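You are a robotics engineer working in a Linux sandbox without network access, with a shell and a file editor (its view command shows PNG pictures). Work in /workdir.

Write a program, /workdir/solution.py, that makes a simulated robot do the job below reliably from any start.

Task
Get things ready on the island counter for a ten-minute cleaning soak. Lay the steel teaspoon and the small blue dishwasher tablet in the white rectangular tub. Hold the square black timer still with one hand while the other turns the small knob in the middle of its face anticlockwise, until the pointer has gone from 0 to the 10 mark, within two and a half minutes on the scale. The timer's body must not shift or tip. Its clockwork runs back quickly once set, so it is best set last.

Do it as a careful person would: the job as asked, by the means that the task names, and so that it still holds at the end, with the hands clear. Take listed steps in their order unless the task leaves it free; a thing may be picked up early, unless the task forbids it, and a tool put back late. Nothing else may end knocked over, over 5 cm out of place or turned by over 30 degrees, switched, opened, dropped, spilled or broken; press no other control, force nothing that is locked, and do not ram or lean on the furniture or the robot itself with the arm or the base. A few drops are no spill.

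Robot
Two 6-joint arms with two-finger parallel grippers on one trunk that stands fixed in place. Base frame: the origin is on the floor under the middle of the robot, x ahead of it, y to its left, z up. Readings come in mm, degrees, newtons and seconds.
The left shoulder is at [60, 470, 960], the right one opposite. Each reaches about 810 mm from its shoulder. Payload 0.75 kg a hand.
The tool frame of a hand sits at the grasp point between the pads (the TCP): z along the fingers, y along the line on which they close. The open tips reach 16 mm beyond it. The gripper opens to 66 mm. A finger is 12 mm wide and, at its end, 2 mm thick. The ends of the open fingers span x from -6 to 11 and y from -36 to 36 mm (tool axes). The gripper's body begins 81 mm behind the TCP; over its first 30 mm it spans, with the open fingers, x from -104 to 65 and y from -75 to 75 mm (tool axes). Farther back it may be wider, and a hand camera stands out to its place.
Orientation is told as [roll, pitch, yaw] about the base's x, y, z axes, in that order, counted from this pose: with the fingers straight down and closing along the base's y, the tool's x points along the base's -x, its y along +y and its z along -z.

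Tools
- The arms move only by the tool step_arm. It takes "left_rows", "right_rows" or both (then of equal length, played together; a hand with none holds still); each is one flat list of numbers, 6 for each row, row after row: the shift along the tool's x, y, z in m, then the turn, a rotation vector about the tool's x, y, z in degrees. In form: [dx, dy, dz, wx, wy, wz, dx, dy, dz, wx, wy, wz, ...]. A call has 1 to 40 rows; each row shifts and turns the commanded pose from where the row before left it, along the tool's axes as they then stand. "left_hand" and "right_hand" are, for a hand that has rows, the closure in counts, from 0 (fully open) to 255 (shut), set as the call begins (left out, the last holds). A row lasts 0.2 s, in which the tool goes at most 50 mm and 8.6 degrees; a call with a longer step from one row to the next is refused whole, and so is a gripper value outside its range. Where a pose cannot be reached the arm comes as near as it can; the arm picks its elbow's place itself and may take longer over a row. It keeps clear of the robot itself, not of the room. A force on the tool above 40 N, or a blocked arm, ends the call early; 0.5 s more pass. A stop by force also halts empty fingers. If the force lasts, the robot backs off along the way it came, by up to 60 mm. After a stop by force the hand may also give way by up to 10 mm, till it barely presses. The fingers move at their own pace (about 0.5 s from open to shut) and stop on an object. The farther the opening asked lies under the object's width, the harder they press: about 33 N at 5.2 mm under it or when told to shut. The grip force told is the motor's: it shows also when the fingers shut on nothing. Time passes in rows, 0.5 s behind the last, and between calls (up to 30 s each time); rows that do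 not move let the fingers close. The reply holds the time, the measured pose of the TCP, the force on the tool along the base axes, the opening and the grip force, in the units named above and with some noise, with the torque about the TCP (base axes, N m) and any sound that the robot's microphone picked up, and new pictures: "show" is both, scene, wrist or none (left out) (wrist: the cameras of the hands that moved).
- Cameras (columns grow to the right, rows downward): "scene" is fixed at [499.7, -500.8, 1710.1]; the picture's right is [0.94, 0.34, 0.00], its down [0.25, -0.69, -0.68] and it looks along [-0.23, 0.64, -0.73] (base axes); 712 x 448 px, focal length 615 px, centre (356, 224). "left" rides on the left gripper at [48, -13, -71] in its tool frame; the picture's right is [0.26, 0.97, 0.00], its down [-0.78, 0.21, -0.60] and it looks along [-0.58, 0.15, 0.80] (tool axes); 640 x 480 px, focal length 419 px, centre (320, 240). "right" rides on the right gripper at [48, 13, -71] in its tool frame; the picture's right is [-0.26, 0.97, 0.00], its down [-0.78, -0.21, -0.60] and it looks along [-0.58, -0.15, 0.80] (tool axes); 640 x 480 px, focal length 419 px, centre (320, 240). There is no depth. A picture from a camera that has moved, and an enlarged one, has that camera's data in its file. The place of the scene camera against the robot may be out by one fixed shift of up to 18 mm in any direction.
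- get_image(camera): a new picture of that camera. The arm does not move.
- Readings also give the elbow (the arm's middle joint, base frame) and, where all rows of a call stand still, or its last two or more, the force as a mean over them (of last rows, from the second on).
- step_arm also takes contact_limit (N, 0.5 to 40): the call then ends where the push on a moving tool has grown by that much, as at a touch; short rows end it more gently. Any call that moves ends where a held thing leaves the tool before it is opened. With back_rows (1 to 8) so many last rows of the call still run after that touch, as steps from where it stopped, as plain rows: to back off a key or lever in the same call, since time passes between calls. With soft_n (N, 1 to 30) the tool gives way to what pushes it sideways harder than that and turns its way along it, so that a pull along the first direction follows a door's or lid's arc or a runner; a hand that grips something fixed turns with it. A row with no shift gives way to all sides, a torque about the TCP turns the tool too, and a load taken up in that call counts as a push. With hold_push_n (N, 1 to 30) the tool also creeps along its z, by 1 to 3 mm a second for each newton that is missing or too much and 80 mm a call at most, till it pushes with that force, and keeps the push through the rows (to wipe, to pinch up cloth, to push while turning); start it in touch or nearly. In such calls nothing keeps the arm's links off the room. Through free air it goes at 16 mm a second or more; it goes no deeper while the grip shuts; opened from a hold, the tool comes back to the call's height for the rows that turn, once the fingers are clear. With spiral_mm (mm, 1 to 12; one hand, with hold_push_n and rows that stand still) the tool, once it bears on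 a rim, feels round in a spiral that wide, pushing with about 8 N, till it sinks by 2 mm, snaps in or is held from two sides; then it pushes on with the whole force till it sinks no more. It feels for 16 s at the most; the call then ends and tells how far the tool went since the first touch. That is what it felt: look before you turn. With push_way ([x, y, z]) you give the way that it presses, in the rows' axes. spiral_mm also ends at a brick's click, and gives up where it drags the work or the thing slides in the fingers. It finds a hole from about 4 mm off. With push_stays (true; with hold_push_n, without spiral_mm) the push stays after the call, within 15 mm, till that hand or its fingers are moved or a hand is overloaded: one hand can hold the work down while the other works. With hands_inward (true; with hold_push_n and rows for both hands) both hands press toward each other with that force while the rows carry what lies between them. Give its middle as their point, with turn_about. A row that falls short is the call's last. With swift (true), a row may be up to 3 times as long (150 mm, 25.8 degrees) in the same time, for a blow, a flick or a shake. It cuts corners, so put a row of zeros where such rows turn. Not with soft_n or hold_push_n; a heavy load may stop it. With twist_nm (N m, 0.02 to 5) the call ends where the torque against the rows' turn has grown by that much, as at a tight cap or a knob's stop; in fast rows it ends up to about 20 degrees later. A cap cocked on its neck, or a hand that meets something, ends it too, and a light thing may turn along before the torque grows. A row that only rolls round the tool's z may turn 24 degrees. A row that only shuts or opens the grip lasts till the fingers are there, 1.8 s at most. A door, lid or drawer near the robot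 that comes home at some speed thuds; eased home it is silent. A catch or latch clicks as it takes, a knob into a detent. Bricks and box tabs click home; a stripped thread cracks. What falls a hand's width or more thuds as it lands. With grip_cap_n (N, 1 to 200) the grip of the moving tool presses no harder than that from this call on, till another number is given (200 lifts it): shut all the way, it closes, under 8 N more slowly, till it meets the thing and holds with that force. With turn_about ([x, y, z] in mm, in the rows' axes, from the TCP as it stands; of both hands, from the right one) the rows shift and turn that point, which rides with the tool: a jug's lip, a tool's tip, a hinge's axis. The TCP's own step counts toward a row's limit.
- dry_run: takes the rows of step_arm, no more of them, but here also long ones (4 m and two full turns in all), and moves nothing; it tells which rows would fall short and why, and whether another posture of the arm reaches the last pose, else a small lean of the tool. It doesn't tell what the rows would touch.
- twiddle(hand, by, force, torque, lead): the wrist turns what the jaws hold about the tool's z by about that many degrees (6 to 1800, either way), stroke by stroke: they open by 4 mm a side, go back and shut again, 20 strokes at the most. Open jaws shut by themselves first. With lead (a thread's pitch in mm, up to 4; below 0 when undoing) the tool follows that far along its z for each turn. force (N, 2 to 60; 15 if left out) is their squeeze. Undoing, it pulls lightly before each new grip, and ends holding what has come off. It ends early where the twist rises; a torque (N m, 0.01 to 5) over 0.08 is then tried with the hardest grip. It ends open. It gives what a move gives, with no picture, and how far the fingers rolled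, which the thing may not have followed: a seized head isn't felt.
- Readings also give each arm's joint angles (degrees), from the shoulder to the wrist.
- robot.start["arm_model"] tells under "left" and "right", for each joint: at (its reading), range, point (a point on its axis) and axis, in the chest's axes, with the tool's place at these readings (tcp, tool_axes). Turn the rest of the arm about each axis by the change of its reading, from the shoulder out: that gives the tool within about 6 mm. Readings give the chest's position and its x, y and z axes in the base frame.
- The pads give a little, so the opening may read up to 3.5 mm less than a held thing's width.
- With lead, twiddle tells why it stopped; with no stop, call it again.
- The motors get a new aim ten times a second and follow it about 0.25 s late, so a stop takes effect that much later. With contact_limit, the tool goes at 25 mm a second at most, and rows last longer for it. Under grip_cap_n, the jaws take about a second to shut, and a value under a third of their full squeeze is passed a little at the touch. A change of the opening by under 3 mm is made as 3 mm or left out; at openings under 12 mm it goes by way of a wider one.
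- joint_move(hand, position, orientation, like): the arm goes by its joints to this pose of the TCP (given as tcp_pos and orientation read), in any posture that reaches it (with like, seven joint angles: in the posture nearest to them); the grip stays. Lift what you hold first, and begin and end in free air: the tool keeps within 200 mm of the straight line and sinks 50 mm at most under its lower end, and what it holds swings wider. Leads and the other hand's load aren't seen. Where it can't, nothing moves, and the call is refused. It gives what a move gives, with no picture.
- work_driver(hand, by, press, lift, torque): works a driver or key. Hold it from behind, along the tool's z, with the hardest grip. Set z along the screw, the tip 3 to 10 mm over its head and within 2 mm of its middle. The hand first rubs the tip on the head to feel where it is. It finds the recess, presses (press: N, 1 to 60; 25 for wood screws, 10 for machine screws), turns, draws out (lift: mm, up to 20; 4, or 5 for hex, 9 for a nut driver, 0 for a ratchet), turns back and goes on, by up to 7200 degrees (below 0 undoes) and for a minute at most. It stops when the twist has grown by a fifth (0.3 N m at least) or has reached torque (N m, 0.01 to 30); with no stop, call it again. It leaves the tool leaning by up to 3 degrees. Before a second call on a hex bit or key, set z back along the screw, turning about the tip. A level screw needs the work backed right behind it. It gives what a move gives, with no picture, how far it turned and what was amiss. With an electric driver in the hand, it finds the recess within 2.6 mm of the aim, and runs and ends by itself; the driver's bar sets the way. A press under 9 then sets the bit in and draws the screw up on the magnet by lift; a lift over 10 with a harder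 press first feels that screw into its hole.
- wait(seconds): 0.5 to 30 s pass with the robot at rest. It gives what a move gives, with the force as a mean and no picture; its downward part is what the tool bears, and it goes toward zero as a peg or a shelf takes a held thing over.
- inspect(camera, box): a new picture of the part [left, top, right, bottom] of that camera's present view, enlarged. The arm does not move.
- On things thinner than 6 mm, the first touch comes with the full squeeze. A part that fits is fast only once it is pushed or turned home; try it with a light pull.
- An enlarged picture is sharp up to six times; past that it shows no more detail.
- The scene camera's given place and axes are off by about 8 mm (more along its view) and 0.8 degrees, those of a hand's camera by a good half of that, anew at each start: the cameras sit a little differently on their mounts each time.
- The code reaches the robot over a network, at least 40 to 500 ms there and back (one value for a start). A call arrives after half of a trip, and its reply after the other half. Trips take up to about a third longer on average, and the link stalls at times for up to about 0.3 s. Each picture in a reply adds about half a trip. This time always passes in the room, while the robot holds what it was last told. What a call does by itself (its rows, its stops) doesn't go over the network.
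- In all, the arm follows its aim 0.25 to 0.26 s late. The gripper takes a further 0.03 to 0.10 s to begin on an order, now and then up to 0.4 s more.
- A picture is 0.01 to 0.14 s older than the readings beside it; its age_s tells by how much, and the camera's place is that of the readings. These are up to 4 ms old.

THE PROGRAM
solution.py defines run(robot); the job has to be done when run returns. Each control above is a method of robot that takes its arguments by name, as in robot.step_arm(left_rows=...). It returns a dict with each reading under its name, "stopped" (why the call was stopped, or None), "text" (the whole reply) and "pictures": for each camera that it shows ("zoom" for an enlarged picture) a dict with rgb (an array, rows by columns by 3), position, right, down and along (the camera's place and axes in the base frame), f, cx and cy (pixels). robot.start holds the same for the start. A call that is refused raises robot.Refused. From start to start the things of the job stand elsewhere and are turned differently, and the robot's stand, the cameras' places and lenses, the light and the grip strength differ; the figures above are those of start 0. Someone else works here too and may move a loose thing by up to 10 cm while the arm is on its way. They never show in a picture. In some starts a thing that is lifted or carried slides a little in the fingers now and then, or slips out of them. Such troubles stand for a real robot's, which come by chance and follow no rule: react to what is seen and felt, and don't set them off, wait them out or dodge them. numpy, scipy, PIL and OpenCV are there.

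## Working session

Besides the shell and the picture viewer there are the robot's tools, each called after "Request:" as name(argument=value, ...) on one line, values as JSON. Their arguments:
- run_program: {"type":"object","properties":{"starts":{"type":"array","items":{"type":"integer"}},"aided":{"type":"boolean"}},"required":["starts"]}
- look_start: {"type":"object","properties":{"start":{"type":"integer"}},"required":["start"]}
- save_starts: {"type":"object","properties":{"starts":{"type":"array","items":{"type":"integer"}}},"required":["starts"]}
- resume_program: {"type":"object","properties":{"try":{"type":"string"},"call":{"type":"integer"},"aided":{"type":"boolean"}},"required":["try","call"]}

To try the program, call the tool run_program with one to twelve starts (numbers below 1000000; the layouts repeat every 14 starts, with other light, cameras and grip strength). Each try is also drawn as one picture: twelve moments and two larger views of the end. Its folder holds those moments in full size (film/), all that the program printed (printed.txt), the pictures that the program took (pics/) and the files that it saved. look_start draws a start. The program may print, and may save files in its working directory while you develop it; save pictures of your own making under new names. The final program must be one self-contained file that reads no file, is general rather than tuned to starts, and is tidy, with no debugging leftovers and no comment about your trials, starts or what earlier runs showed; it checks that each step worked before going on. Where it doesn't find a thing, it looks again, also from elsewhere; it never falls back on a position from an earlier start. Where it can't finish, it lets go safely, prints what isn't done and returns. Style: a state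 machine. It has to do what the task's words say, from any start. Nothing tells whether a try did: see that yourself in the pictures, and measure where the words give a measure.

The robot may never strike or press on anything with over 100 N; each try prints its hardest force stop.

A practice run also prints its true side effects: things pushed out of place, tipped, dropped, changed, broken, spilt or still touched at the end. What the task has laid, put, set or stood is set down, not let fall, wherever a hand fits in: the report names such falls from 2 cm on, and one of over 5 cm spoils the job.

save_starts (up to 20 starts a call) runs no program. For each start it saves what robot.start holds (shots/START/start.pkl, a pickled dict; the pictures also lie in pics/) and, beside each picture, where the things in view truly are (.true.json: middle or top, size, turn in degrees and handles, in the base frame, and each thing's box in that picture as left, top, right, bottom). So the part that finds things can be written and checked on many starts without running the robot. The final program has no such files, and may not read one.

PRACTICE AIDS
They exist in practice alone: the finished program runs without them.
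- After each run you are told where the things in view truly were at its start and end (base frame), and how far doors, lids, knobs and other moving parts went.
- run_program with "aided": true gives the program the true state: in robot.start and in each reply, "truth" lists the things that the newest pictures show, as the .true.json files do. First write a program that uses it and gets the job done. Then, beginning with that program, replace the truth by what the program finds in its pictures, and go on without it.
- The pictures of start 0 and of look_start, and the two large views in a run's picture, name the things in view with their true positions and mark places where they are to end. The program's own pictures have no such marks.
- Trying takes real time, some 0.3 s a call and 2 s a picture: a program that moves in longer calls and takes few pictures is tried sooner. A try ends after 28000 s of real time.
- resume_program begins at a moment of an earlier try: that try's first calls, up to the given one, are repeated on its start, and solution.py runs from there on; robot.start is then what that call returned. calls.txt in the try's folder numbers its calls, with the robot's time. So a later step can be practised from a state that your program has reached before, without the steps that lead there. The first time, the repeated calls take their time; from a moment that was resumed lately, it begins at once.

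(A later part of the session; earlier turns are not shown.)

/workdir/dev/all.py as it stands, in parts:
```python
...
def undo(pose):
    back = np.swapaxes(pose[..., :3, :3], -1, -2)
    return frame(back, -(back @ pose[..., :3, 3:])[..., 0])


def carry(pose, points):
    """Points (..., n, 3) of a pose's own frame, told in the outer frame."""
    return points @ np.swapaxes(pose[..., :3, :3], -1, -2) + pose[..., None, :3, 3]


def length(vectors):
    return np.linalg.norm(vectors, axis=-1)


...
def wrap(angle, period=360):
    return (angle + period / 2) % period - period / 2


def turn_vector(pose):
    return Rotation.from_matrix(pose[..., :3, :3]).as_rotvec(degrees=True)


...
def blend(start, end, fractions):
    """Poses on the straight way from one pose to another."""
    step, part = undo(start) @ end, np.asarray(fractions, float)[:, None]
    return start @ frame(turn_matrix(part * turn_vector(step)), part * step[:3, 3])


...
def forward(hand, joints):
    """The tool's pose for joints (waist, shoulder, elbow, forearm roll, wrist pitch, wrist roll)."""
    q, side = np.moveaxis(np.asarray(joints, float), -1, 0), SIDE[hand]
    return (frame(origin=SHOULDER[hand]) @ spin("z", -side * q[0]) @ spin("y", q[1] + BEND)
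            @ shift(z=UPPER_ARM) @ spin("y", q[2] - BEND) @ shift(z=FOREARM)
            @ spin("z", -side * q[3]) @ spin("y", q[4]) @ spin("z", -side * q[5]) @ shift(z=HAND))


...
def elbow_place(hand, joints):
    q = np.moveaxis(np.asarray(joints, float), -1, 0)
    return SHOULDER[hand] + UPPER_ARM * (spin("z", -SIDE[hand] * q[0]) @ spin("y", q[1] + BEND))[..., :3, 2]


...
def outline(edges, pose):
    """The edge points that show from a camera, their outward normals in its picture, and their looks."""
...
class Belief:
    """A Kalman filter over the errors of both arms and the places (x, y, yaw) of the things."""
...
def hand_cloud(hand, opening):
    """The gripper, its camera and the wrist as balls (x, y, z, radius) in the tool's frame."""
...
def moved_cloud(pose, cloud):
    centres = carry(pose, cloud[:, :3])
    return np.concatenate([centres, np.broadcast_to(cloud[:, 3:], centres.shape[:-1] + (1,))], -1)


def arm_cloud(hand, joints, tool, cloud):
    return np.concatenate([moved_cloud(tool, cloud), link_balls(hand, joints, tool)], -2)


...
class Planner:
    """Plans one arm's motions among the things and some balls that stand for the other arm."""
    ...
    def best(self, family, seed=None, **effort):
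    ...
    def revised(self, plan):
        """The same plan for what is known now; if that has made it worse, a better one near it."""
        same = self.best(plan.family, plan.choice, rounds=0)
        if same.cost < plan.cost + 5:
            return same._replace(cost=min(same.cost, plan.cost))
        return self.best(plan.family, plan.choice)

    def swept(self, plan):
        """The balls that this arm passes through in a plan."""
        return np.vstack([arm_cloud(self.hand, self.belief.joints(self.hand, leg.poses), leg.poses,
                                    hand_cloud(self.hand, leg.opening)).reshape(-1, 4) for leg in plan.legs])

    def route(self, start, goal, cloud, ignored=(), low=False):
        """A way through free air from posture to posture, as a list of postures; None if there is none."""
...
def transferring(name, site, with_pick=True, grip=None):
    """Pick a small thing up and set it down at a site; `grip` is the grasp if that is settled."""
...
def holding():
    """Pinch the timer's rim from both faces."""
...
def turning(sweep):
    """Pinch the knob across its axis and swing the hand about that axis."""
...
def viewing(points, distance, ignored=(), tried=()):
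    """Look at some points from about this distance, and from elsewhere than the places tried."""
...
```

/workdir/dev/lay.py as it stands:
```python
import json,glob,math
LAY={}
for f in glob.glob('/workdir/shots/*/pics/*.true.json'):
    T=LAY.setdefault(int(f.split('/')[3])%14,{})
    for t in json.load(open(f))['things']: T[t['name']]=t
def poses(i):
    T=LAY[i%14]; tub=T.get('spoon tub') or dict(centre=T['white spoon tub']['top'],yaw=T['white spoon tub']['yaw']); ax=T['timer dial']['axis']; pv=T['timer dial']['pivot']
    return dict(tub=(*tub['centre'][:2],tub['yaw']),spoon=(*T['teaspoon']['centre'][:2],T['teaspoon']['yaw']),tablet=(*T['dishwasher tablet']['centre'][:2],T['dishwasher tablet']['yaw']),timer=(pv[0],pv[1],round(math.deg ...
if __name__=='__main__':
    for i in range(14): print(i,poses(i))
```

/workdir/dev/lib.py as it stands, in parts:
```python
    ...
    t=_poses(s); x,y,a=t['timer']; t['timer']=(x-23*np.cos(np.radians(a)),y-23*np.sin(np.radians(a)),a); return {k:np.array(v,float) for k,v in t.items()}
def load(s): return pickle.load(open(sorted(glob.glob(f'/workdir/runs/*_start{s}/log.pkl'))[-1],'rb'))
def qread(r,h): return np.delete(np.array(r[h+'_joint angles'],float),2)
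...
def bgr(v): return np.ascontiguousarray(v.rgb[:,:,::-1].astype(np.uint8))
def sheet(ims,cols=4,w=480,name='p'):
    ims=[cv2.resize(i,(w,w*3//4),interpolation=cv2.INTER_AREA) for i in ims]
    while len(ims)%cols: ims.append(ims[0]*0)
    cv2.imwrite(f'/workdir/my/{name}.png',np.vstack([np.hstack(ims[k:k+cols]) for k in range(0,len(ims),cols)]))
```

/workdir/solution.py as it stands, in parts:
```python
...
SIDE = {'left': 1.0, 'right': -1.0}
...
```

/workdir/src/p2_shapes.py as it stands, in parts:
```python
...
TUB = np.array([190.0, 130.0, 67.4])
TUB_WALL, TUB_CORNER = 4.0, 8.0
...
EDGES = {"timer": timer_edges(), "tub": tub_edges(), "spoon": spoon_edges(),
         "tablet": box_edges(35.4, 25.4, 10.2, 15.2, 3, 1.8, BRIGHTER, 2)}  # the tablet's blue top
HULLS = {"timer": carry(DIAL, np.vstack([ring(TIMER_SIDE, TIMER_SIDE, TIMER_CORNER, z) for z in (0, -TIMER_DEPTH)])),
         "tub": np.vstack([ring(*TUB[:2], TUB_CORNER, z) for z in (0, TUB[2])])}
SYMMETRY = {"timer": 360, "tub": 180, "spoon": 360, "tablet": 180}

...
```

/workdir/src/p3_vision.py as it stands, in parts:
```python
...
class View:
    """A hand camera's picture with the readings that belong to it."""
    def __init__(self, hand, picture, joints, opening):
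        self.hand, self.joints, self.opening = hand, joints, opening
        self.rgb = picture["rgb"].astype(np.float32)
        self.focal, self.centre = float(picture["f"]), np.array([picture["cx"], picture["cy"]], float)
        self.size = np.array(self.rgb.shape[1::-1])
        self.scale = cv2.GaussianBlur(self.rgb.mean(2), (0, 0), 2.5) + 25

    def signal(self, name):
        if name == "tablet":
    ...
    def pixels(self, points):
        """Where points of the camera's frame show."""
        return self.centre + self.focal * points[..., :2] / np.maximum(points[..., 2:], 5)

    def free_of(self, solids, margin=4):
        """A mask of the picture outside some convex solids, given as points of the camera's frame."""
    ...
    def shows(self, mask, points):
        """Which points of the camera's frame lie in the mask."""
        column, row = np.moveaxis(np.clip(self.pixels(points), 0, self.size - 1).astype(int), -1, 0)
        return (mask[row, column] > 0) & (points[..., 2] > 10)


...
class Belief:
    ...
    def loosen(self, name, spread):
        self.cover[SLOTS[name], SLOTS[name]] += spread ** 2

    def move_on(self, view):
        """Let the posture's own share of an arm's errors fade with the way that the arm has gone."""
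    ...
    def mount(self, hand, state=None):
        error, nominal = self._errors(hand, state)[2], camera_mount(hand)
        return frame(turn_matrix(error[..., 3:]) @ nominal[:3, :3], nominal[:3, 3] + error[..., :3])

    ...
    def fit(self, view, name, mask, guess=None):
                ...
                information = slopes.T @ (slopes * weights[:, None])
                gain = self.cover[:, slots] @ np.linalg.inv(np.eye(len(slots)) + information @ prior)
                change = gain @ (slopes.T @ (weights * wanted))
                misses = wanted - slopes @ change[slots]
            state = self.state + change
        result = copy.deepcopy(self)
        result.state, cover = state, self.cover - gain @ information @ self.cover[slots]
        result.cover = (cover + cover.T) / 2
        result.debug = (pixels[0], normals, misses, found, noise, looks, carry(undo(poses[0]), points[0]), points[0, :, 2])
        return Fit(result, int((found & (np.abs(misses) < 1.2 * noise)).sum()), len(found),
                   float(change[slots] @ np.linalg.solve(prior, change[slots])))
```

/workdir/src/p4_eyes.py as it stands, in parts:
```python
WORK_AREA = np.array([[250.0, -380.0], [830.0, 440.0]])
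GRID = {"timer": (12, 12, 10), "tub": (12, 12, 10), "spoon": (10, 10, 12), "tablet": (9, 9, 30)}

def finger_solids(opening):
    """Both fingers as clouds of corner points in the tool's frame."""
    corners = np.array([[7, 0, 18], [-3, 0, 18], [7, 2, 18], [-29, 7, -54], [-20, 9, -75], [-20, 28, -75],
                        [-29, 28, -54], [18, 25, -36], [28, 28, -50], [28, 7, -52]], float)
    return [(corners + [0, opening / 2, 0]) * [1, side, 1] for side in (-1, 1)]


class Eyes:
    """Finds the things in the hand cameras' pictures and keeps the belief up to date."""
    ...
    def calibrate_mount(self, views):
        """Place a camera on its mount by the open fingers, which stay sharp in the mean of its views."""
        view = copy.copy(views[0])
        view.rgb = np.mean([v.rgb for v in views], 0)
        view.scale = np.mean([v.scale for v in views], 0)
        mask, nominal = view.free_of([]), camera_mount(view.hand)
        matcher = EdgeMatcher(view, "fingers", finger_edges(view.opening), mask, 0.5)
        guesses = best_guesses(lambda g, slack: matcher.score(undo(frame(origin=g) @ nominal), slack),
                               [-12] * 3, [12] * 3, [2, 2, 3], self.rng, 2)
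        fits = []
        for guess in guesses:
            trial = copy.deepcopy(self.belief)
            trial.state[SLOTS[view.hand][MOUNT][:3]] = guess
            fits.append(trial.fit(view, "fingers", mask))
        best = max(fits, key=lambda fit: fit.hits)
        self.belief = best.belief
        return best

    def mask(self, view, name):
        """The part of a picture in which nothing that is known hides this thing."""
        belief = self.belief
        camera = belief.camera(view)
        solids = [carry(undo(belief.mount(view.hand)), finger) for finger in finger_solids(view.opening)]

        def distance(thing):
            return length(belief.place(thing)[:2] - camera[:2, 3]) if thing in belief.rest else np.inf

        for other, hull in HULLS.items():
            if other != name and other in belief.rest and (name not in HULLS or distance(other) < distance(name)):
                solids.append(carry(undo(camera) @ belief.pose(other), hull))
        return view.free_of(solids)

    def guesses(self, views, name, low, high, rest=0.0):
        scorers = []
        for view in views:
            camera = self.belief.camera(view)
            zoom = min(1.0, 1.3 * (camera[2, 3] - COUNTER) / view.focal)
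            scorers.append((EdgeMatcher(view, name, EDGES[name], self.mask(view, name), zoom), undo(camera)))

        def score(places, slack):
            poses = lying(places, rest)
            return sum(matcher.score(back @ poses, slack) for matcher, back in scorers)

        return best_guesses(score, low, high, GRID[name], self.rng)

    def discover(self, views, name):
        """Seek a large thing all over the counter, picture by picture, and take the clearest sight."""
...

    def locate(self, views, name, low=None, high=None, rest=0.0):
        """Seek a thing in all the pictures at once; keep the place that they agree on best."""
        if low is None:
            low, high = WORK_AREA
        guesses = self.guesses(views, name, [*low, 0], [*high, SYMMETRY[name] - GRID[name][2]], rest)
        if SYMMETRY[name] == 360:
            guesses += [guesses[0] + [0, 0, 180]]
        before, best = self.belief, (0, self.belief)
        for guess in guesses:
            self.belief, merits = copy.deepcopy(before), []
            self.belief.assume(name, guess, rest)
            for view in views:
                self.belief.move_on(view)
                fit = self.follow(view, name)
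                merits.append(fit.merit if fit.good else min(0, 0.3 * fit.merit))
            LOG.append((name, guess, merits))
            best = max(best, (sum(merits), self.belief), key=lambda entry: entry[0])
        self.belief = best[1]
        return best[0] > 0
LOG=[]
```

```bash
cd /workdir/src; cat > p6_arms.py <<'E'


# ---------------------------------------------------------------------------------------- arms

class Halted(Exception):
    """A motion could not be made, or ended early."""


def sag_and_play(hand, joints):
    """A joint comes to rest within a band about its command: the band's middle and half its width."""
    nudged = joints[..., None, :] + np.vstack([np.zeros(6), np.eye(6)])
    hand_middle = carry(forward(hand, nudged), np.array([[-8, 0, -135]]))[..., 0, 2]
    energy = 9.81e-3 * (0.83 * elbow_place(hand, nudged)[..., 2] + 1.28 * hand_middle)
    torque = (energy[..., :1] - energy[..., 1:]) / np.radians(1)
    return ([0, 0.3, -0.9, 0, -0.15, 0] + torque * [0, 0.145, 0.33, 0.42, 0.65, 0.6],
            [0.14, 0.4, 0.33, 0.18, 0.2, 0.19] + np.abs(torque) * [0, 0.1, 0, 0, 0, 0])


def stride(poses):
    """The lengths of the steps between tool poses, with turns counted as 5.5 mm a degree."""
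    steps = undo(poses[:-1]) @ poses[1:]
    return np.maximum(length(steps[:, :3, 3]), 5.5 * length(turn_vector(steps)))


class Arms:
    """Moves the arms along lists of postures, making up for the sag and the play of their joints."""

    def __init__(self, robot):
        self.robot, self.reading = robot, robot.start
        self.command = {hand: forward(hand, self.joints(hand)) for hand in SIDE}
        self.bias = {hand: np.zeros((3, 6)) for hand in SIDE}  # for joints that go down, stand, or go up

    def joints(self, hand):
        return np.delete(np.array(self.reading[f"{hand}_joint angles"], float), 2)

    def opening(self, hand):
        return float(self.reading[f"{hand}_opening"])

    def centred(self, hand, joints):
        """The command that holds a posture without straining against the joints' friction."""
        return forward(hand, joints - sag_and_play(hand, joints)[0] + self.bias[hand][[0, 2]].mean(0))

    def anchor(self, hand):
        """Give an absolute command, so that the rows that follow start from a known pose."""
        joints = self.joints(hand)
        pose = self.centred(hand, joints)
        angles = Rotation.from_matrix((pose @ POINTING_DOWN)[:3, :3]).as_euler("xyz", degrees=True)
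        try:
            self.reading = self.robot.joint_move(hand=hand, position=pose[:3, 3].tolist(), orientation=angles.tolist(),
                                                 like=np.insert(joints, 2, 0).tolist())
        except self.robot.Refused:
            return
        self.command[hand] = forward(hand, self.joints(hand)) if self.reading["stopped"] else pose

    def send(self, aims, **options):
        """Play lists of commanded poses, one list for each hand that moves."""
        count = max(len(poses) for poses in aims.values())
        aims = {hand: list(poses) + [poses[-1]] * (count - len(poses)) for hand, poses in aims.items()}
        for first in range(0, count, 40):
            rows = {}
            for hand, poses in aims.items():
                part = np.array([self.command[hand]] + poses[first:first + 40])
                steps = undo(part[:-1]) @ part[1:]
                rows[f"{hand}_rows"] = np.hstack([steps[:, :3, 3] / 1000, turn_vector(steps)]).ravel().tolist()
            try:
                self.reading = self.robot.step_arm(**rows, **options)
            except self.robot.Refused as refusal:
                raise Halted(str(refusal)) from refusal
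            for hand, poses in aims.items():
                stopped = self.reading["stopped"]
                self.command[hand] = forward(hand, self.joints(hand)) if stopped else poses[:first + 40][-1]
            if self.reading["stopped"]:
                raise Halted(self.reading["stopped"])

    def aims(self, hand, postures, pace):
        """Commanded poses that take an arm through some postures, and the way that each joint goes last."""
        postures = np.vstack([self.joints(hand), postures])
        postures = np.vstack([postures[:1], *(np.linspace(a, b, 7)[1:] for a, b in zip(postures, postures[1:]))])
        strides = np.maximum(stride(forward(hand, postures)), 4 * np.abs(np.diff(postures, axis=0)).max(1))
        gone = np.r_[0, np.cumsum(strides + 1e-6)]
        count = int(np.ceil(gone[-1] / pace)) + 1
        speeds = np.minimum(np.minimum(np.arange(1, count + 1) / 2, np.arange(count, 0, -1) / 3), 1)
        marks = np.r_[0, np.cumsum(speeds)] / speeds.sum() * gone[-1]
        rows = np.column_stack([np.interp(marks, gone, angles) for angles in postures.T])
        ways = np.zeros((count + 1, 6))
        for k, step in enumerate(np.diff(rows, axis=0)):
            ways[k + 1] = np.clip(ways[k] + step / 0.06, -1, 1)
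        middle, half = sag_and_play(hand, rows)
        bias = self.bias[hand][np.round(ways).astype(int) + 1, np.arange(6)]
        poses = forward(hand, rows - middle + half * ways + bias)[1:]
        poses = np.array([self.command[hand], *poses, poses[-1], poses[-1], self.centred(hand, rows[-1])])
        aims = [blend(a, b, np.linspace(0, 1, 2 + int(size / 46))[1:])
                for a, b, size in zip(poses, poses[1:], stride(poses))]
        return np.concatenate(aims), np.round(ways[-1]).astype(int)

    def follow(self, paths, pace=36, free=True, **options):
        """Go through postures at `pace` mm a row. In free air, what is missed at the end is learnt from."""
        planned = {hand: self.aims(hand, postures, pace) for hand, postures in paths.items()}
        self.send({hand: aims for hand, (aims, _) in planned.items()}, **options)
        for hand, (_, ways) in planned.items():
            missed = paths[hand][-1] - self.joints(hand)
            if free and np.abs(missed).max() > 6:
                raise Halted(f"the {hand} arm fell short")
            if free:
                self.bias[hand][ways + 1, np.arange(6)] += 0.6 * np.clip(missed, -0.5, 0.5) * (ways != 0)
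                self.bias[hand] = np.clip(self.bias[hand], -0.8, 0.8)

    def grip(self, hand, opening, force=200.0):
        """Move the fingers, and return the opening that they come to."""
        counts = round(255 * (1 - opening / FULL_OPENING))
        self.send({hand: [self.command[hand]]}, grip_cap_n=force, **{f"{hand}_hand": counts})
        return self.opening(hand)

    def picture(self, hand):
        self.send({hand: [self.command[hand]]}, show="wrist")
        return View(hand, self.reading["pictures"][hand], self.joints(hand), self.opening(hand))
E
python - <<'E'
s=open('p3_vision.py').read()
s=s.replace('''        self.scale = cv2.GaussianBlur(self.rgb.mean(2), (0, 0), 2.5) + 25
''','''        self.scale = cv2.GaussianBlur(self.rgb.mean(2), (0, 0), 2.5) + 25
        self.blockers = []  # convex parts of the other arm and what the hand holds, in the base frame
''')
s=s.replace('''        result.debug = (pixels[0], normals, misses, found, noise, looks, carry(undo(poses[0]), points[0]), points[0, :, 2])
''','')
open('p3_vision.py','w').write(s)
s=open('p4_eyes.py').read()
s=s.replace('''            LOG.append((name, guess, merits))
''','').replace("LOG=[]","")
s=s.replace('''        self.belief = best.belief
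        return best
''','''        self.belief = best.belief
''')
old=s[s.index('    def mask(self'):s.index('    def guesses(')]
new='''    def mask(self, view, name, rest=None):
        """The part of a picture in which nothing that is known hides this thing."""
        belief = self.belief
        camera = belief.camera(view)
        solids = [carry(undo(belief.mount(view.hand)), finger) for finger in finger_solids(view.opening)]
        solids += [carry(undo(camera), blocker) for blocker in view.blockers]
        inside = (belief.rest.get(name, 0) if rest is None else rest) > 0

        def distance(thing):
            return length(belief.place(thing)[:2] - camera[:2, 3]) if thing in belief.rest else np.inf

        for other, hull in HULLS.items():
            if other != name and other in belief.rest and (name not in HULLS or distance(other) < distance(name)):
                parts = TUB_WALLS if other == "tub" and inside else [hull]
                solids += [carry(undo(camera) @ belief.pose(other), part) for part in parts]
        return view.free_of(solids)

'''
s=s.replace(old,new).replace("self.mask(view, name), zoom)","self.mask(view, name, rest), zoom)")
s=s.rstrip()+'''

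    def review(self, view):
        """Check the known things against a new picture, and seek those that are gone close by.

        Returns the things that the picture shows."""
        self.belief.move_on(view)
        seen, gone = set(), []
        for name in [name for name in EDGES if name in self.belief.rest]:
            self.belief.loosen(name, 0.5)
            fit = self.follow(view, name)
            if fit.good:
                seen.add(name)
            elif fit.probes >= 30 and not self.belief.rest[name]:
                gone.append(name)
        for name in gone:
            place = self.belief.place(name)[:2]
            if self.locate([view], name, place - MOVED, place + MOVED, least=6):
                seen.add(name)
        return seen
'''
s=s.replace("def locate(self, views, name, low=None, high=None, rest=0.0):","def locate(self, views, name, low=None, high=None, rest=0.0, least=2):")
s=s.replace("before, best = self.belief, (0, self.belief)","before, best = self.belief, (least, self.belief)").replace("return best[0] > 0","return best[0] > least")
s=s.replace('''GRID = {''','''MOVED = 125.0  # how far from its last place a thing is sought first
GRID = {''')
open('p4_eyes.py','w').write(s)
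s=open('p2_shapes.py').read()
s=s.replace('''SYMMETRY =''','''TUB_WALLS = [np.array([[*corner * (TUB[:2] / 2 - TUB_WALL), z] for corner in pair for z in (TUB_WALL, TUB[2])])
             for pair in np.array([[(1, 1), (-1, 1)], [(-1, 1), (-1, -1)], [(-1, -1), (1, -1)], [(1, -1), (1, 1)]])]
SYMMETRY =''')
open('p2_shapes.py','w').write(s)
E
cat > p7_skills.py <<'E'


# -------------------------------------------------------------------------------------- skills

PARK = np.array([10.0, -5, 45, 0, 100, 0])
SURVEY = np.array([[40.0, -15, 65, -34, 113, -93], [21, -15, 82, 59, 51, 127],
                   [46, 10, 41, 12, 57, 135], [55, -9, 52, -7, 73, 147]])  # high postures that overlook the counter


class Worker:
    """Arms and eyes together: motions told in true poses, and looking."""

    def __init__(self, robot):
        self.arms, self.eyes = Arms(robot), Eyes()
        self.rng = np.random.default_rng(0)
        self.load = {hand: np.zeros((0, 4)) for hand in SIDE}  # what each hand holds, as balls in its tool frame

    @property
    def belief(self):
        return self.eyes.belief

    def tool(self, hand):
        return self.belief.tool(hand, self.arms.joints(hand))

    def cloud(self, hand):
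        return np.vstack([self.load[hand], hand_cloud(hand, self.arms.opening(hand))])

    def balls(self, hand, joints=None):
        joints = self.arms.joints(hand) if joints is None else joints
        return arm_cloud(hand, joints, self.belief.tool(hand, joints), self.cloud(hand))

    def planner(self, hand, balls=None, belief=None):
        """A planner for this arm; unless other balls are given, the other arm is taken to be parked."""
        return Planner(belief or self.belief, hand, self.balls(OTHER[hand], PARK) if balls is None else balls, self.rng)

    def travel(self, hand, joints, **options):
        """Go to a posture through free air."""
        planner = self.planner(hand, self.balls(OTHER[hand]))
        way = planner.route(self.arms.joints(hand), joints, self.cloud(hand), low=len(self.load[hand]) > 0)
        if way is None:
            raise Halted(f"no free way for the {hand} arm")
        self.arms.follow({hand: way}, **options)

    def reach(self, hand, pose, **options):
        self.travel(hand, self.belief.joints(hand, pose), **options)

    def park(self, hand):
        if np.abs(self.arms.joints(hand) - PARK).max() > 3:
            self.travel(hand, PARK)

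    def postures(self, hand, poses):
        """Postures on the straight lines from the tool through some poses."""
        poses = [self.tool(hand), *poses]
        return self.belief.joints(hand, np.concatenate([blend(a, b, [0.25, 0.5, 0.75, 1]) for a, b in zip(poses, poses[1:])]))

    def glide(self, hand, poses, pace=14, **options):
        self.arms.follow({hand: self.postures(hand, poses)}, pace, **options)

    def settle(self, hand, pose, tolerance, **options):
        """Correct the tool's place till it is within a tolerance along each of its axes; tells whether it is."""
        for _ in range(5):
            if (np.abs((undo(pose) @ self.tool(hand))[:3, 3]) <= tolerance).all():
                return True
            self.glide(hand, [pose], **options)
        return False

    def view(self, hand):
        view, other = self.arms.picture(hand), OTHER[hand]
        links, gripper = self.balls(other)[-11:], moved_cloud(self.tool(other), self.cloud(other))
        corners = np.vstack([np.eye(3), -np.eye(3)]) * 1.3
        view.blockers = [(part[:, None, :3] + part[:, None, 3:] * corners).reshape(-1, 3)
                         for part in (links[:4], links[3:], gripper[:-103], gripper[-103:], moved_cloud(self.tool(hand), self.load[hand]))]
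        return view

    def look(self, hand):
        """Take a picture and check the known things against it; returns those that it shows."""
        return self.eyes.review(self.view(hand))

    def survey(self, hand):
        """Pictures of the whole counter."""
        self.park(OTHER[hand])
        views = []
        for joints in SURVEY:
            self.travel(hand, joints)
            views.append(self.view(hand))
        return views

    def peer(self, points, distance, ignored=(), tried=()):
        """Take whichever hand can do so best to a good view of some points, and return that view."""
        plans = []
        for hand in sorted(SIDE, key=lambda h: length(self.tool(h)[:3, 3] - points.mean(0))):
            if not plans or plans[0].cost > 6:
                plans.append(self.planner(hand).best(viewing(points, distance, ignored, tried), size=40, rounds=25))
        plan = min(plans, key=lambda p: p.cost)
        if plan.cost >= INFEASIBLE:
            raise Halted("no view of that place")
        self.park(OTHER[plan.hand])
        self.reach(plan.hand, plan.legs[0].poses[0], **{f"{plan.hand}_hand": 0})
        return self.view(plan.hand)
E
cat > p8_job.py <<'E'


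# ----------------------------------------------------------------------------------------- job

SWEEP = 66.0


class Job(Worker):
    """The state machine: each state is a method that does one step, checks it, and returns the next state."""

    def __init__(self, robot):
        super().__init__(robot)
        self.todo = ["spoon", "tablet", "timer"]
        self.plan = self.hold = None

    def run(self):
        state = self.unfold
        while state:
            print(f"{self.arms.reading['time_s']:6.1f} s  {state.__name__}")
            state = state()

    def unfold(self):
        self.arms.follow({hand: np.array([self.arms.joints(hand) + [0, -12, 0, 0, -8, 0], PARK]) for hand in SIDE}, free=False)
        for hand in SIDE:
            self.arms.anchor(hand)
        return self.take_stock

    def take_stock(self):
        views = {hand: self.survey(hand) for hand in ("right", "left")}
        for hand in SIDE:
            self.eyes.calibrate_mount(views[hand])
        views = [views[hand][k] for k in (3, 2, 1, 0) for hand in SIDE]
        self.eyes.discover(views, "tub")
        for view in views:
            self.belief.move_on(view)
            self.eyes.follow(view, "tub", 50)
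        for name in ("timer", "tablet", "spoon"):
            self.eyes.locate(views, name)
        return self.choose

    def choose(self):
        if not self.todo:
            return None
        return self.plan_timer if self.todo[0] == "timer" else self.plan_transfer

    def plan_transfer(self):
        name = self.todo[0]
        self.site = in_tub
        self.plan = self.planner("left").best(transferring(name, in_tub), size=100, rounds=120)
        print(self.plan.cost, self.plan.choice.round(1))
        if self.plan.cost >= INFEASIBLE:
            self.todo.pop(0)
            return self.choose
        return self.approach

    def approach(self):
        name, hand = self.todo[0], self.plan.hand
        self.park(OTHER[hand])
        self.reach(hand, self.plan.legs[0].poses[0], **{f"{hand}_hand": 0})
        before = self.belief.place(name)
        self.belief.loosen(name, 2)
        seen = self.look(hand)
        print(seen, (self.belief.place(name) - before).round(1))
        if name not in seen:
            return None
        if length(self.belief.place(name) - before) > 10:
            return self.plan_transfer
        self.plan = self.planner(hand).revised(self.plan)
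        return self.pick

    def pick(self):
        name, hand, leg = self.todo[0], self.plan.hand, self.plan.legs[0]
        self.arms.grip(hand, leg.opening)
        self.glide(hand, leg.poses[1:], free=False)
        print("miss", (self.tool(hand)[:3, 3] - leg.poses[-1][:3, 3]).round(1))
        self.settle(hand, leg.poses[-1], 2, free=False)
        print("miss", (self.tool(hand)[:3, 3] - leg.poses[-1][:3, 3]).round(1))
        print("grip", self.arms.grip(hand, 0, 14))
        self.load[hand] = moved_cloud(undo(leg.poses[-1]) @ self.belief.pose(name), BODIES[name])
        del self.belief.rest[name]
        self.glide(hand, leg.poses[-2::-1])
        print("lifted", self.arms.opening(hand))
        self.plan = self.plan._replace(family=transferring(name, self.site, False, self.plan.choice[:4]))
        self.plan = self.planner(hand).revised(self.plan)
        return self.carry_over

    def carry_over(self):
        hand = self.plan.hand
        self.reach(hand, self.plan.legs[0].poses[0], pace=25)
        before = self.belief.place("tub")
        print(self.look(hand), (self.belief.place("tub") - before).round(1), self.arms.opening(hand))
        self.plan = self.planner(hand).revised(self.plan)
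        return self.lay

    def lay(self):
        name, hand, leg = self.todo[0], self.plan.hand, self.plan.legs[0]
        self.glide(hand, leg.poses, free=False)
        print("miss", (self.tool(hand)[:3, 3] - leg.poses[-1][:3, 3]).round(1))
        self.arms.grip(hand, leg.opening)
        self.load[hand] = self.load[hand][:0]
        self.glide(hand, leg.poses[-2::-1])
        return self.inspect

    def inspect(self):
        name = self.todo[0]
        floor = carry(self.belief.pose("tub"), np.array([[x, y, TUB_WALL] for x in (-50, 50) for y in (-25, 25)]))
        view = self.peer(floor, 230)
        print(self.eyes.review(view))
        place = self.belief.place("tub")[:2]
        print("in tub", self.eyes.locate([view], name, place - 90, place + 90, TUB_WALL), self.belief.place(name).round(1))
        self.todo.pop(0)
        return self.choose

    def plan_timer(self):
        options = []
        for strokes in (1, 2):
            for hand in SIDE:
                planner = self.planner(hand)
                turn = planner.best(turning(SWEEP / strokes), rounds=25)
                if turn.cost < INFEASIBLE:
                    hold = self.planner(OTHER[hand], planner.swept(turn)).best(holding(), rounds=30)
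                    options.append((turn.cost + hold.cost + 15 * (strokes - 1), turn, hold, strokes))
            if options and min(option[0] for option in options) < 15:
                break
        cost, self.plan, self.hold, self.strokes = min(options, key=lambda option: option[0])
        print(cost, self.plan.hand, self.plan.choice.round(1), self.hold.choice.round(1), self.strokes)
        return self.hold_timer

    def hold_timer(self):
        hand = self.hold.hand
        self.park(OTHER[hand])
        for plan in (self.hold, self.plan):
            self.reach(plan.hand, plan.legs[0].poses[0], **{f"{plan.hand}_hand": 0})
            before = self.belief.place("timer")
            print(self.look(plan.hand), (self.belief.place("timer") - before).round(1))
        self.hold = self.planner(hand, self.planner(OTHER[hand]).swept(self.plan)).revised(self.hold)
        poses = self.hold.legs[0].poses
        self.glide(hand, poses[1:])
        print("miss", (undo(poses[-1]) @ self.tool(hand))[:3, 3].round(1))
        print(self.settle(hand, poses[-1], [3, 0.7, 3]), (undo(poses[-1]) @ self.tool(hand))[:3, 3].round(1))
        print("grip", self.arms.grip(hand, 0, 10))
        return self.turn_knob

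    def turn_knob(self):
        hand = self.plan.hand
        for stroke in range(self.strokes):
            before = self.belief.place("timer")
            print(self.look(hand), (self.belief.place("timer") - before).round(1))
            self.plan = self.planner(hand).revised(self.plan)
            poses = self.plan.legs[0].poses
            self.arms.grip(hand, self.plan.legs[0].opening)
            self.glide(hand, poses[1:3])
            print("miss", (undo(poses[2]) @ self.tool(hand))[:3, 3].round(1))
            print(self.settle(hand, poses[2], [1.5, 1, 1.5]), (undo(poses[2]) @ self.tool(hand))[:3, 3].round(1))
            print("grip", self.arms.grip(hand, 0, 12))
            self.glide(hand, poses[3:7], 22, free=False)
            print("miss", (undo(poses[6]) @ self.tool(hand))[:3, 3].round(1), turn_vector(undo(poses[6]) @ self.tool(hand)).round(1), self.arms.opening(hand))
            self.arms.grip(hand, self.plan.legs[0].opening)
            self.glide(hand, poses[7:], 20)
            self.look(hand)
            if stroke + 1 < self.strokes:
                self.glide(hand, poses[:1], 25)
        return self.let_go

    def let_go(self):
        hand = self.hold.hand
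        self.arms.grip(hand, FULL_OPENING)
        self.glide(hand, self.hold.legs[0].poses[-2::-1], 20)
        self.look(self.plan.hand)
        return None


def run(robot):
    Job(robot).run()
E
cat > ../dev/wrap.py <<'E'


# ---- dev only
import pickle as _pickle, time as _time, traceback as _tb
np.set_printoptions(precision=1, suppress=True, linewidth=200)
class _Proxy:
    def __init__(s, r): s._r=r; s.log=[('start',{},r.start)]; s.start=r.start; s.Refused=r.Refused; s.marks=[]
    def __getattr__(s,n):
        f=getattr(s._r,n)
        def g(**k):
            try: out=f(**k)
            except s.Refused as e: s.log.append((n,k,str(e))); print('REFUSED',n,e); raise
            s.log.append((n,k,out))
            if out.get('stopped'): print('STOPPED',len(s.log)-1,out['stopped'])
            return out
        return g
_view0=Worker.view
def _view(self,hand):
    v=_view0(self,hand); self.arms.robot.marks.append((len(self.arms.robot.log)-1,hand,copy.deepcopy(self.belief),v.blockers)); return v
Worker.view=_view
_run=run
def run(robot):
    p=_Proxy(robot); t=_time.process_time()
    try: _run(p)
    except Exception: print(_tb.format_exc()); raise
    finally:
        print('cpu',round(_time.process_time()-t),'calls',len(p.log))
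        _pickle.dump((p.log,[(k,h,b.__dict__,bl) for k,h,b,bl in p.marks]),open('log.pkl','wb'))
E
cat > ../build.sh <<'E'
#!/bin/bash
cd /workdir
if [ "$1" = final ]; then cat src/p*.py > solution.py; else cat src/p*.py dev/wrap.py $1 > solution.py; fi
python -m pyflakes solution.py 2>/dev/null | head; python -c "import ast;ast.parse(open('/workdir/solution.py').read())"; wc -l solution.py
E
chmod +x ../build.sh; ../build.sh
```

```text
1443 solution.py
```

Request:
run_program(starts=[2])

```text
start 2: the program ran to its end; ended at 194 s after 71 calls; force stops 0; side effects: none; picture: runs/012_start2/film.png
truly, at the start (base frame, mm): teaspoon middle [410.0, 192.0, 956.0], turned -93.0 degrees; white spoon tub top [609.0, 200.0, 954.0], turned 98.0 degrees; dishwasher tablet middle [369.0, 71.0, 958.0], turned 2.0 degrees; visual timer middle [510.0, 3.0, 1048.0], turned -5.0 degrees; timer dial middle [506.0, -41.0, 1048.0], turned to 0.0 degrees (shut 0.0, open 330.0); spoon tub middle [609.0, 200.0, 984.0], turned 98.0 degrees
truly, at the end (base frame, mm): teaspoon middle [610.0, 207.0, 960.0], turned -58.0 degrees; white spoon tub top [609.0, 200.0, 954.0], turned 98.0 degrees; dishwasher tablet middle [636.0, 239.0, 962.0], turned 17.0 degrees; visual timer middle [510.0, 4.0, 1048.0], turned -5.0 degrees; timer dial middle [506.0, -41.0, 1048.0], turned to 53.6 degrees (shut 0.0, open 330.0); spoon tub middle [609.0, 200.0, 984.0], turned 98.0 degrees
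truly, parts that move: timer dial turns from 0 (shut) to 330 (open) degrees: 0 at the start, 0 to 63.5 on the way, 53.6 at the end
   0.0 s  unfold
   5.7 s  take_stock
  58.8 s  choose
  58.8 s  plan_transfer
0.5544957726422298 [  1.9   2.4  22.1  -1.3  -0.    0.2   0.2  -0.1 145.4  -2.   -0.9   0.    0.1   7.1]
  58.8 s  approach
{'spoon'} [-0.5  1.7  0.2]
  78.1 s  pick
miss [ 1.2  0.8 -0.3]
miss [ 1.2  0.8 -0.3]
grip 5.6
lifted 5.6
  87.1 s  carry_over
set() [0. 0. 0.] 5.6
  91.7 s  lay
miss [-0.3 -0.8  2.9]
  98.3 s  inspect
{'tub'}
in tub True [607.9 209.  301.9]
 110.6 s  choose
 110.6 s  plan_transfer
0.7368541362327723 [   2.     0.2   24.6    0.3   -0.    -0.3    0.5   -0.7 -141.9    0.1    3.1    0.     0.2    4.5]
 110.6 s  approach
{'tablet'} [-1.2  0.  -0.2]
 119.8 s  pick
miss [ 0.6  1.2 -3. ]
miss [-0.8  0.8  1. ]
grip 25.5
lifted 25.5
 129.7 s  carry_over
{'tub'} [0.  0.8 0. ] 25.5
 135.8 s  lay
miss [ 0.2 -0.1  3.3]
 142.4 s  inspect
{'tub', 'spoon'}
in tub True [634.1 240.6  16.7]
 145.5 s  choose
 145.5 s  plan_timer
3.670676394673604 right [4.4 0. ] [81.4 -7.2 -0.   1.6  0. ] 1
 145.5 s  hold_timer
{'timer', 'tub'} [-0.8  0.2  0.1]
{'timer'} [ 0.4  0.1 -0. ]
miss [ 0.7  1.4 -1.4]
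True [0.1 0.3 0.1]
grip 44.8
 172.9 s  turn_knob
{'timer'} [ 0.3 -0.1 -0. ]
miss [ 0.4 -1.2 -0.2]
True [-0.5  0.8  0.2]
grip 23.5
miss [-1.1  1.2  0.9] [-0.1 -0.3  0.4] 23.5
 190.0 s  let_go
cpu 26 calls 72
```

View /workdir/runs/012_start2/film.png

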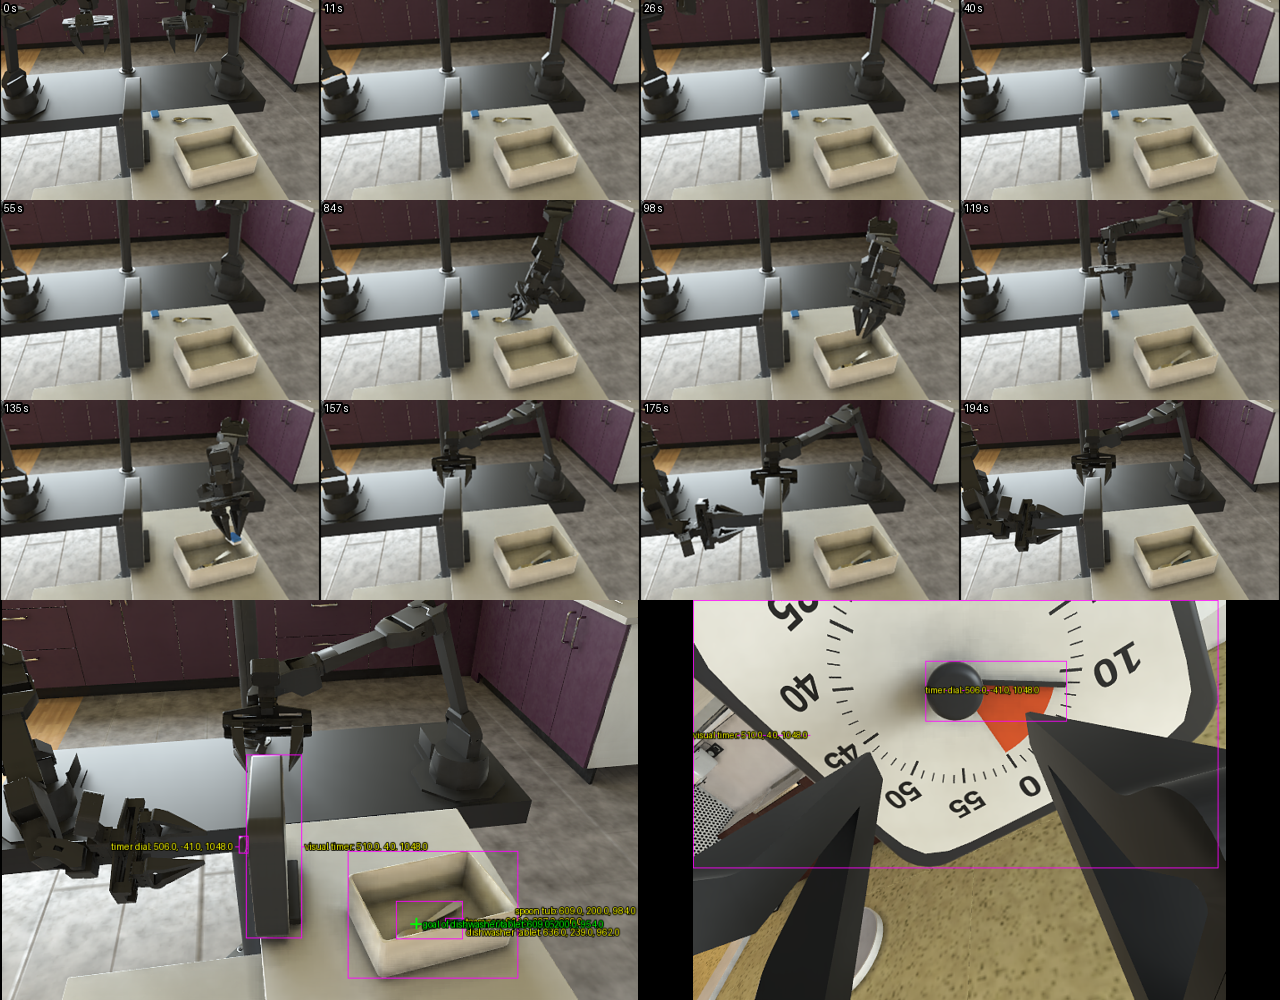

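```bash
cd /workdir; tail -22 runs/012_start2/calls.txt; ls runs/012_start2 runs/012_start2/pics | head -80; cat >> dev/lib.py <<'E'
def runlog(tag):
    d=sorted(glob.glob(f'/workdir/runs/{tag}'))[-1] if '_' in str(tag) else sorted(glob.glob(f'/workdir/runs/*_start{tag}'))[-1]
    log,marks=pickle.load(open(d+'/log.pkl','rb')); out=[]
    for k,h,bd,bl in marks:
        r=log[k][2]; v=View(h,r['pictures'][h],qread(r,h),r[h+'_opening']); v.blockers=bl; v.call=k; v.time=r['time_s']
        b=Belief(); b.__dict__.update(bd); v.before=b; out.append(v)
    return log,out
def overlay(v,b,names=None):
    im=bgr(v); E=Eyes(); E.belief=b
    for n in names or b.rest:
        if n not in b.rest: continue
        P=undo(b.camera(v))@b.pose(n); pts=carry(P,outline(EDGES[n],P)[0]); ok=v.shows(E.mask(v,n),pts)
        for p in v.pixels(pts[ok]): cv2.circle(im,(int(p[0]*16),int(p[1]*16)),20,(0,255,0),-1,cv2.LINE_AA,4)
    cv2.putText(im,f'{v.hand[0]} {v.call} {v.time}',(5,25),0,0.8,(0,255,255),2)
    return im
E
cat > dev/show.py <<'E'
from lib import *
log,V=runlog(sys.argv[1]); a=sys.argv[2:]
idx=[int(x) for x in a] if a else range(8,len(V))
ims=[overlay(V[k],V[min(k+1,len(V)-1)].before if (k%len(V))+1<len(V) and k!=-1 else V[k].before) for k in idx]
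sheet(ims,cols=min(4,len(ims)),w=480 if len(ims)>2 else 640)
print(len(V),[v.call for v in V])
E
cd dev; python show.py 2
```

```text
50 145.5 s step_arm
51 156.6 s step_arm
52 157.4 s step_arm
53 162.3 s step_arm
54 163.2 s step_arm
55 165.7 s step_arm
56 167.3 s step_arm
57 169.0 s step_arm
58 170.6 s step_arm
59 172.9 s step_arm
60 173.7 s step_arm
61 174.8 s step_arm
62 177.3 s step_arm
63 178.9 s step_arm
64 180.9 s step_arm
65 185.8 s step_arm
66 186.8 s step_arm
67 189.2 s step_arm
68 190.0 s step_arm
69 191.1 s step_arm
70 193.3 s step_arm
71 194.2 s step_arm
runs/012_start2:
calls.txt
film
film.png
log.pkl
pics
printed.txt
solution.py

runs/012_start2/pics:
000_left.json
000_left.png
000_right.json
000_right.png
000_scene.json
000_scene.png
007_right.json
007_right.png
011_right.json
011_right.png
014_right.json
014_right.png
016_right.json
016_right.png
021_left.json
021_left.png
025_left.json
025_left.png
028_left.json
028_left.png
030_left.json
030_left.png
033_left.json
033_left.png
041_left.json
041_left.png
049_left.json
049_left.png
052_left.json
052_left.png
061_left.json
061_left.png
067_left.json
067_left.png
070_left.json
070_left.png
072_right.json
072_right.png
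079_right.json
079_right.png
089_right.json
089_right.png
092_right.json
092_right.png
19 [5, 8, 10, 12, 15, 18, 20, 22, 24, 30, 36, 38, 45, 50, 52, 54, 60, 68, 71]
```

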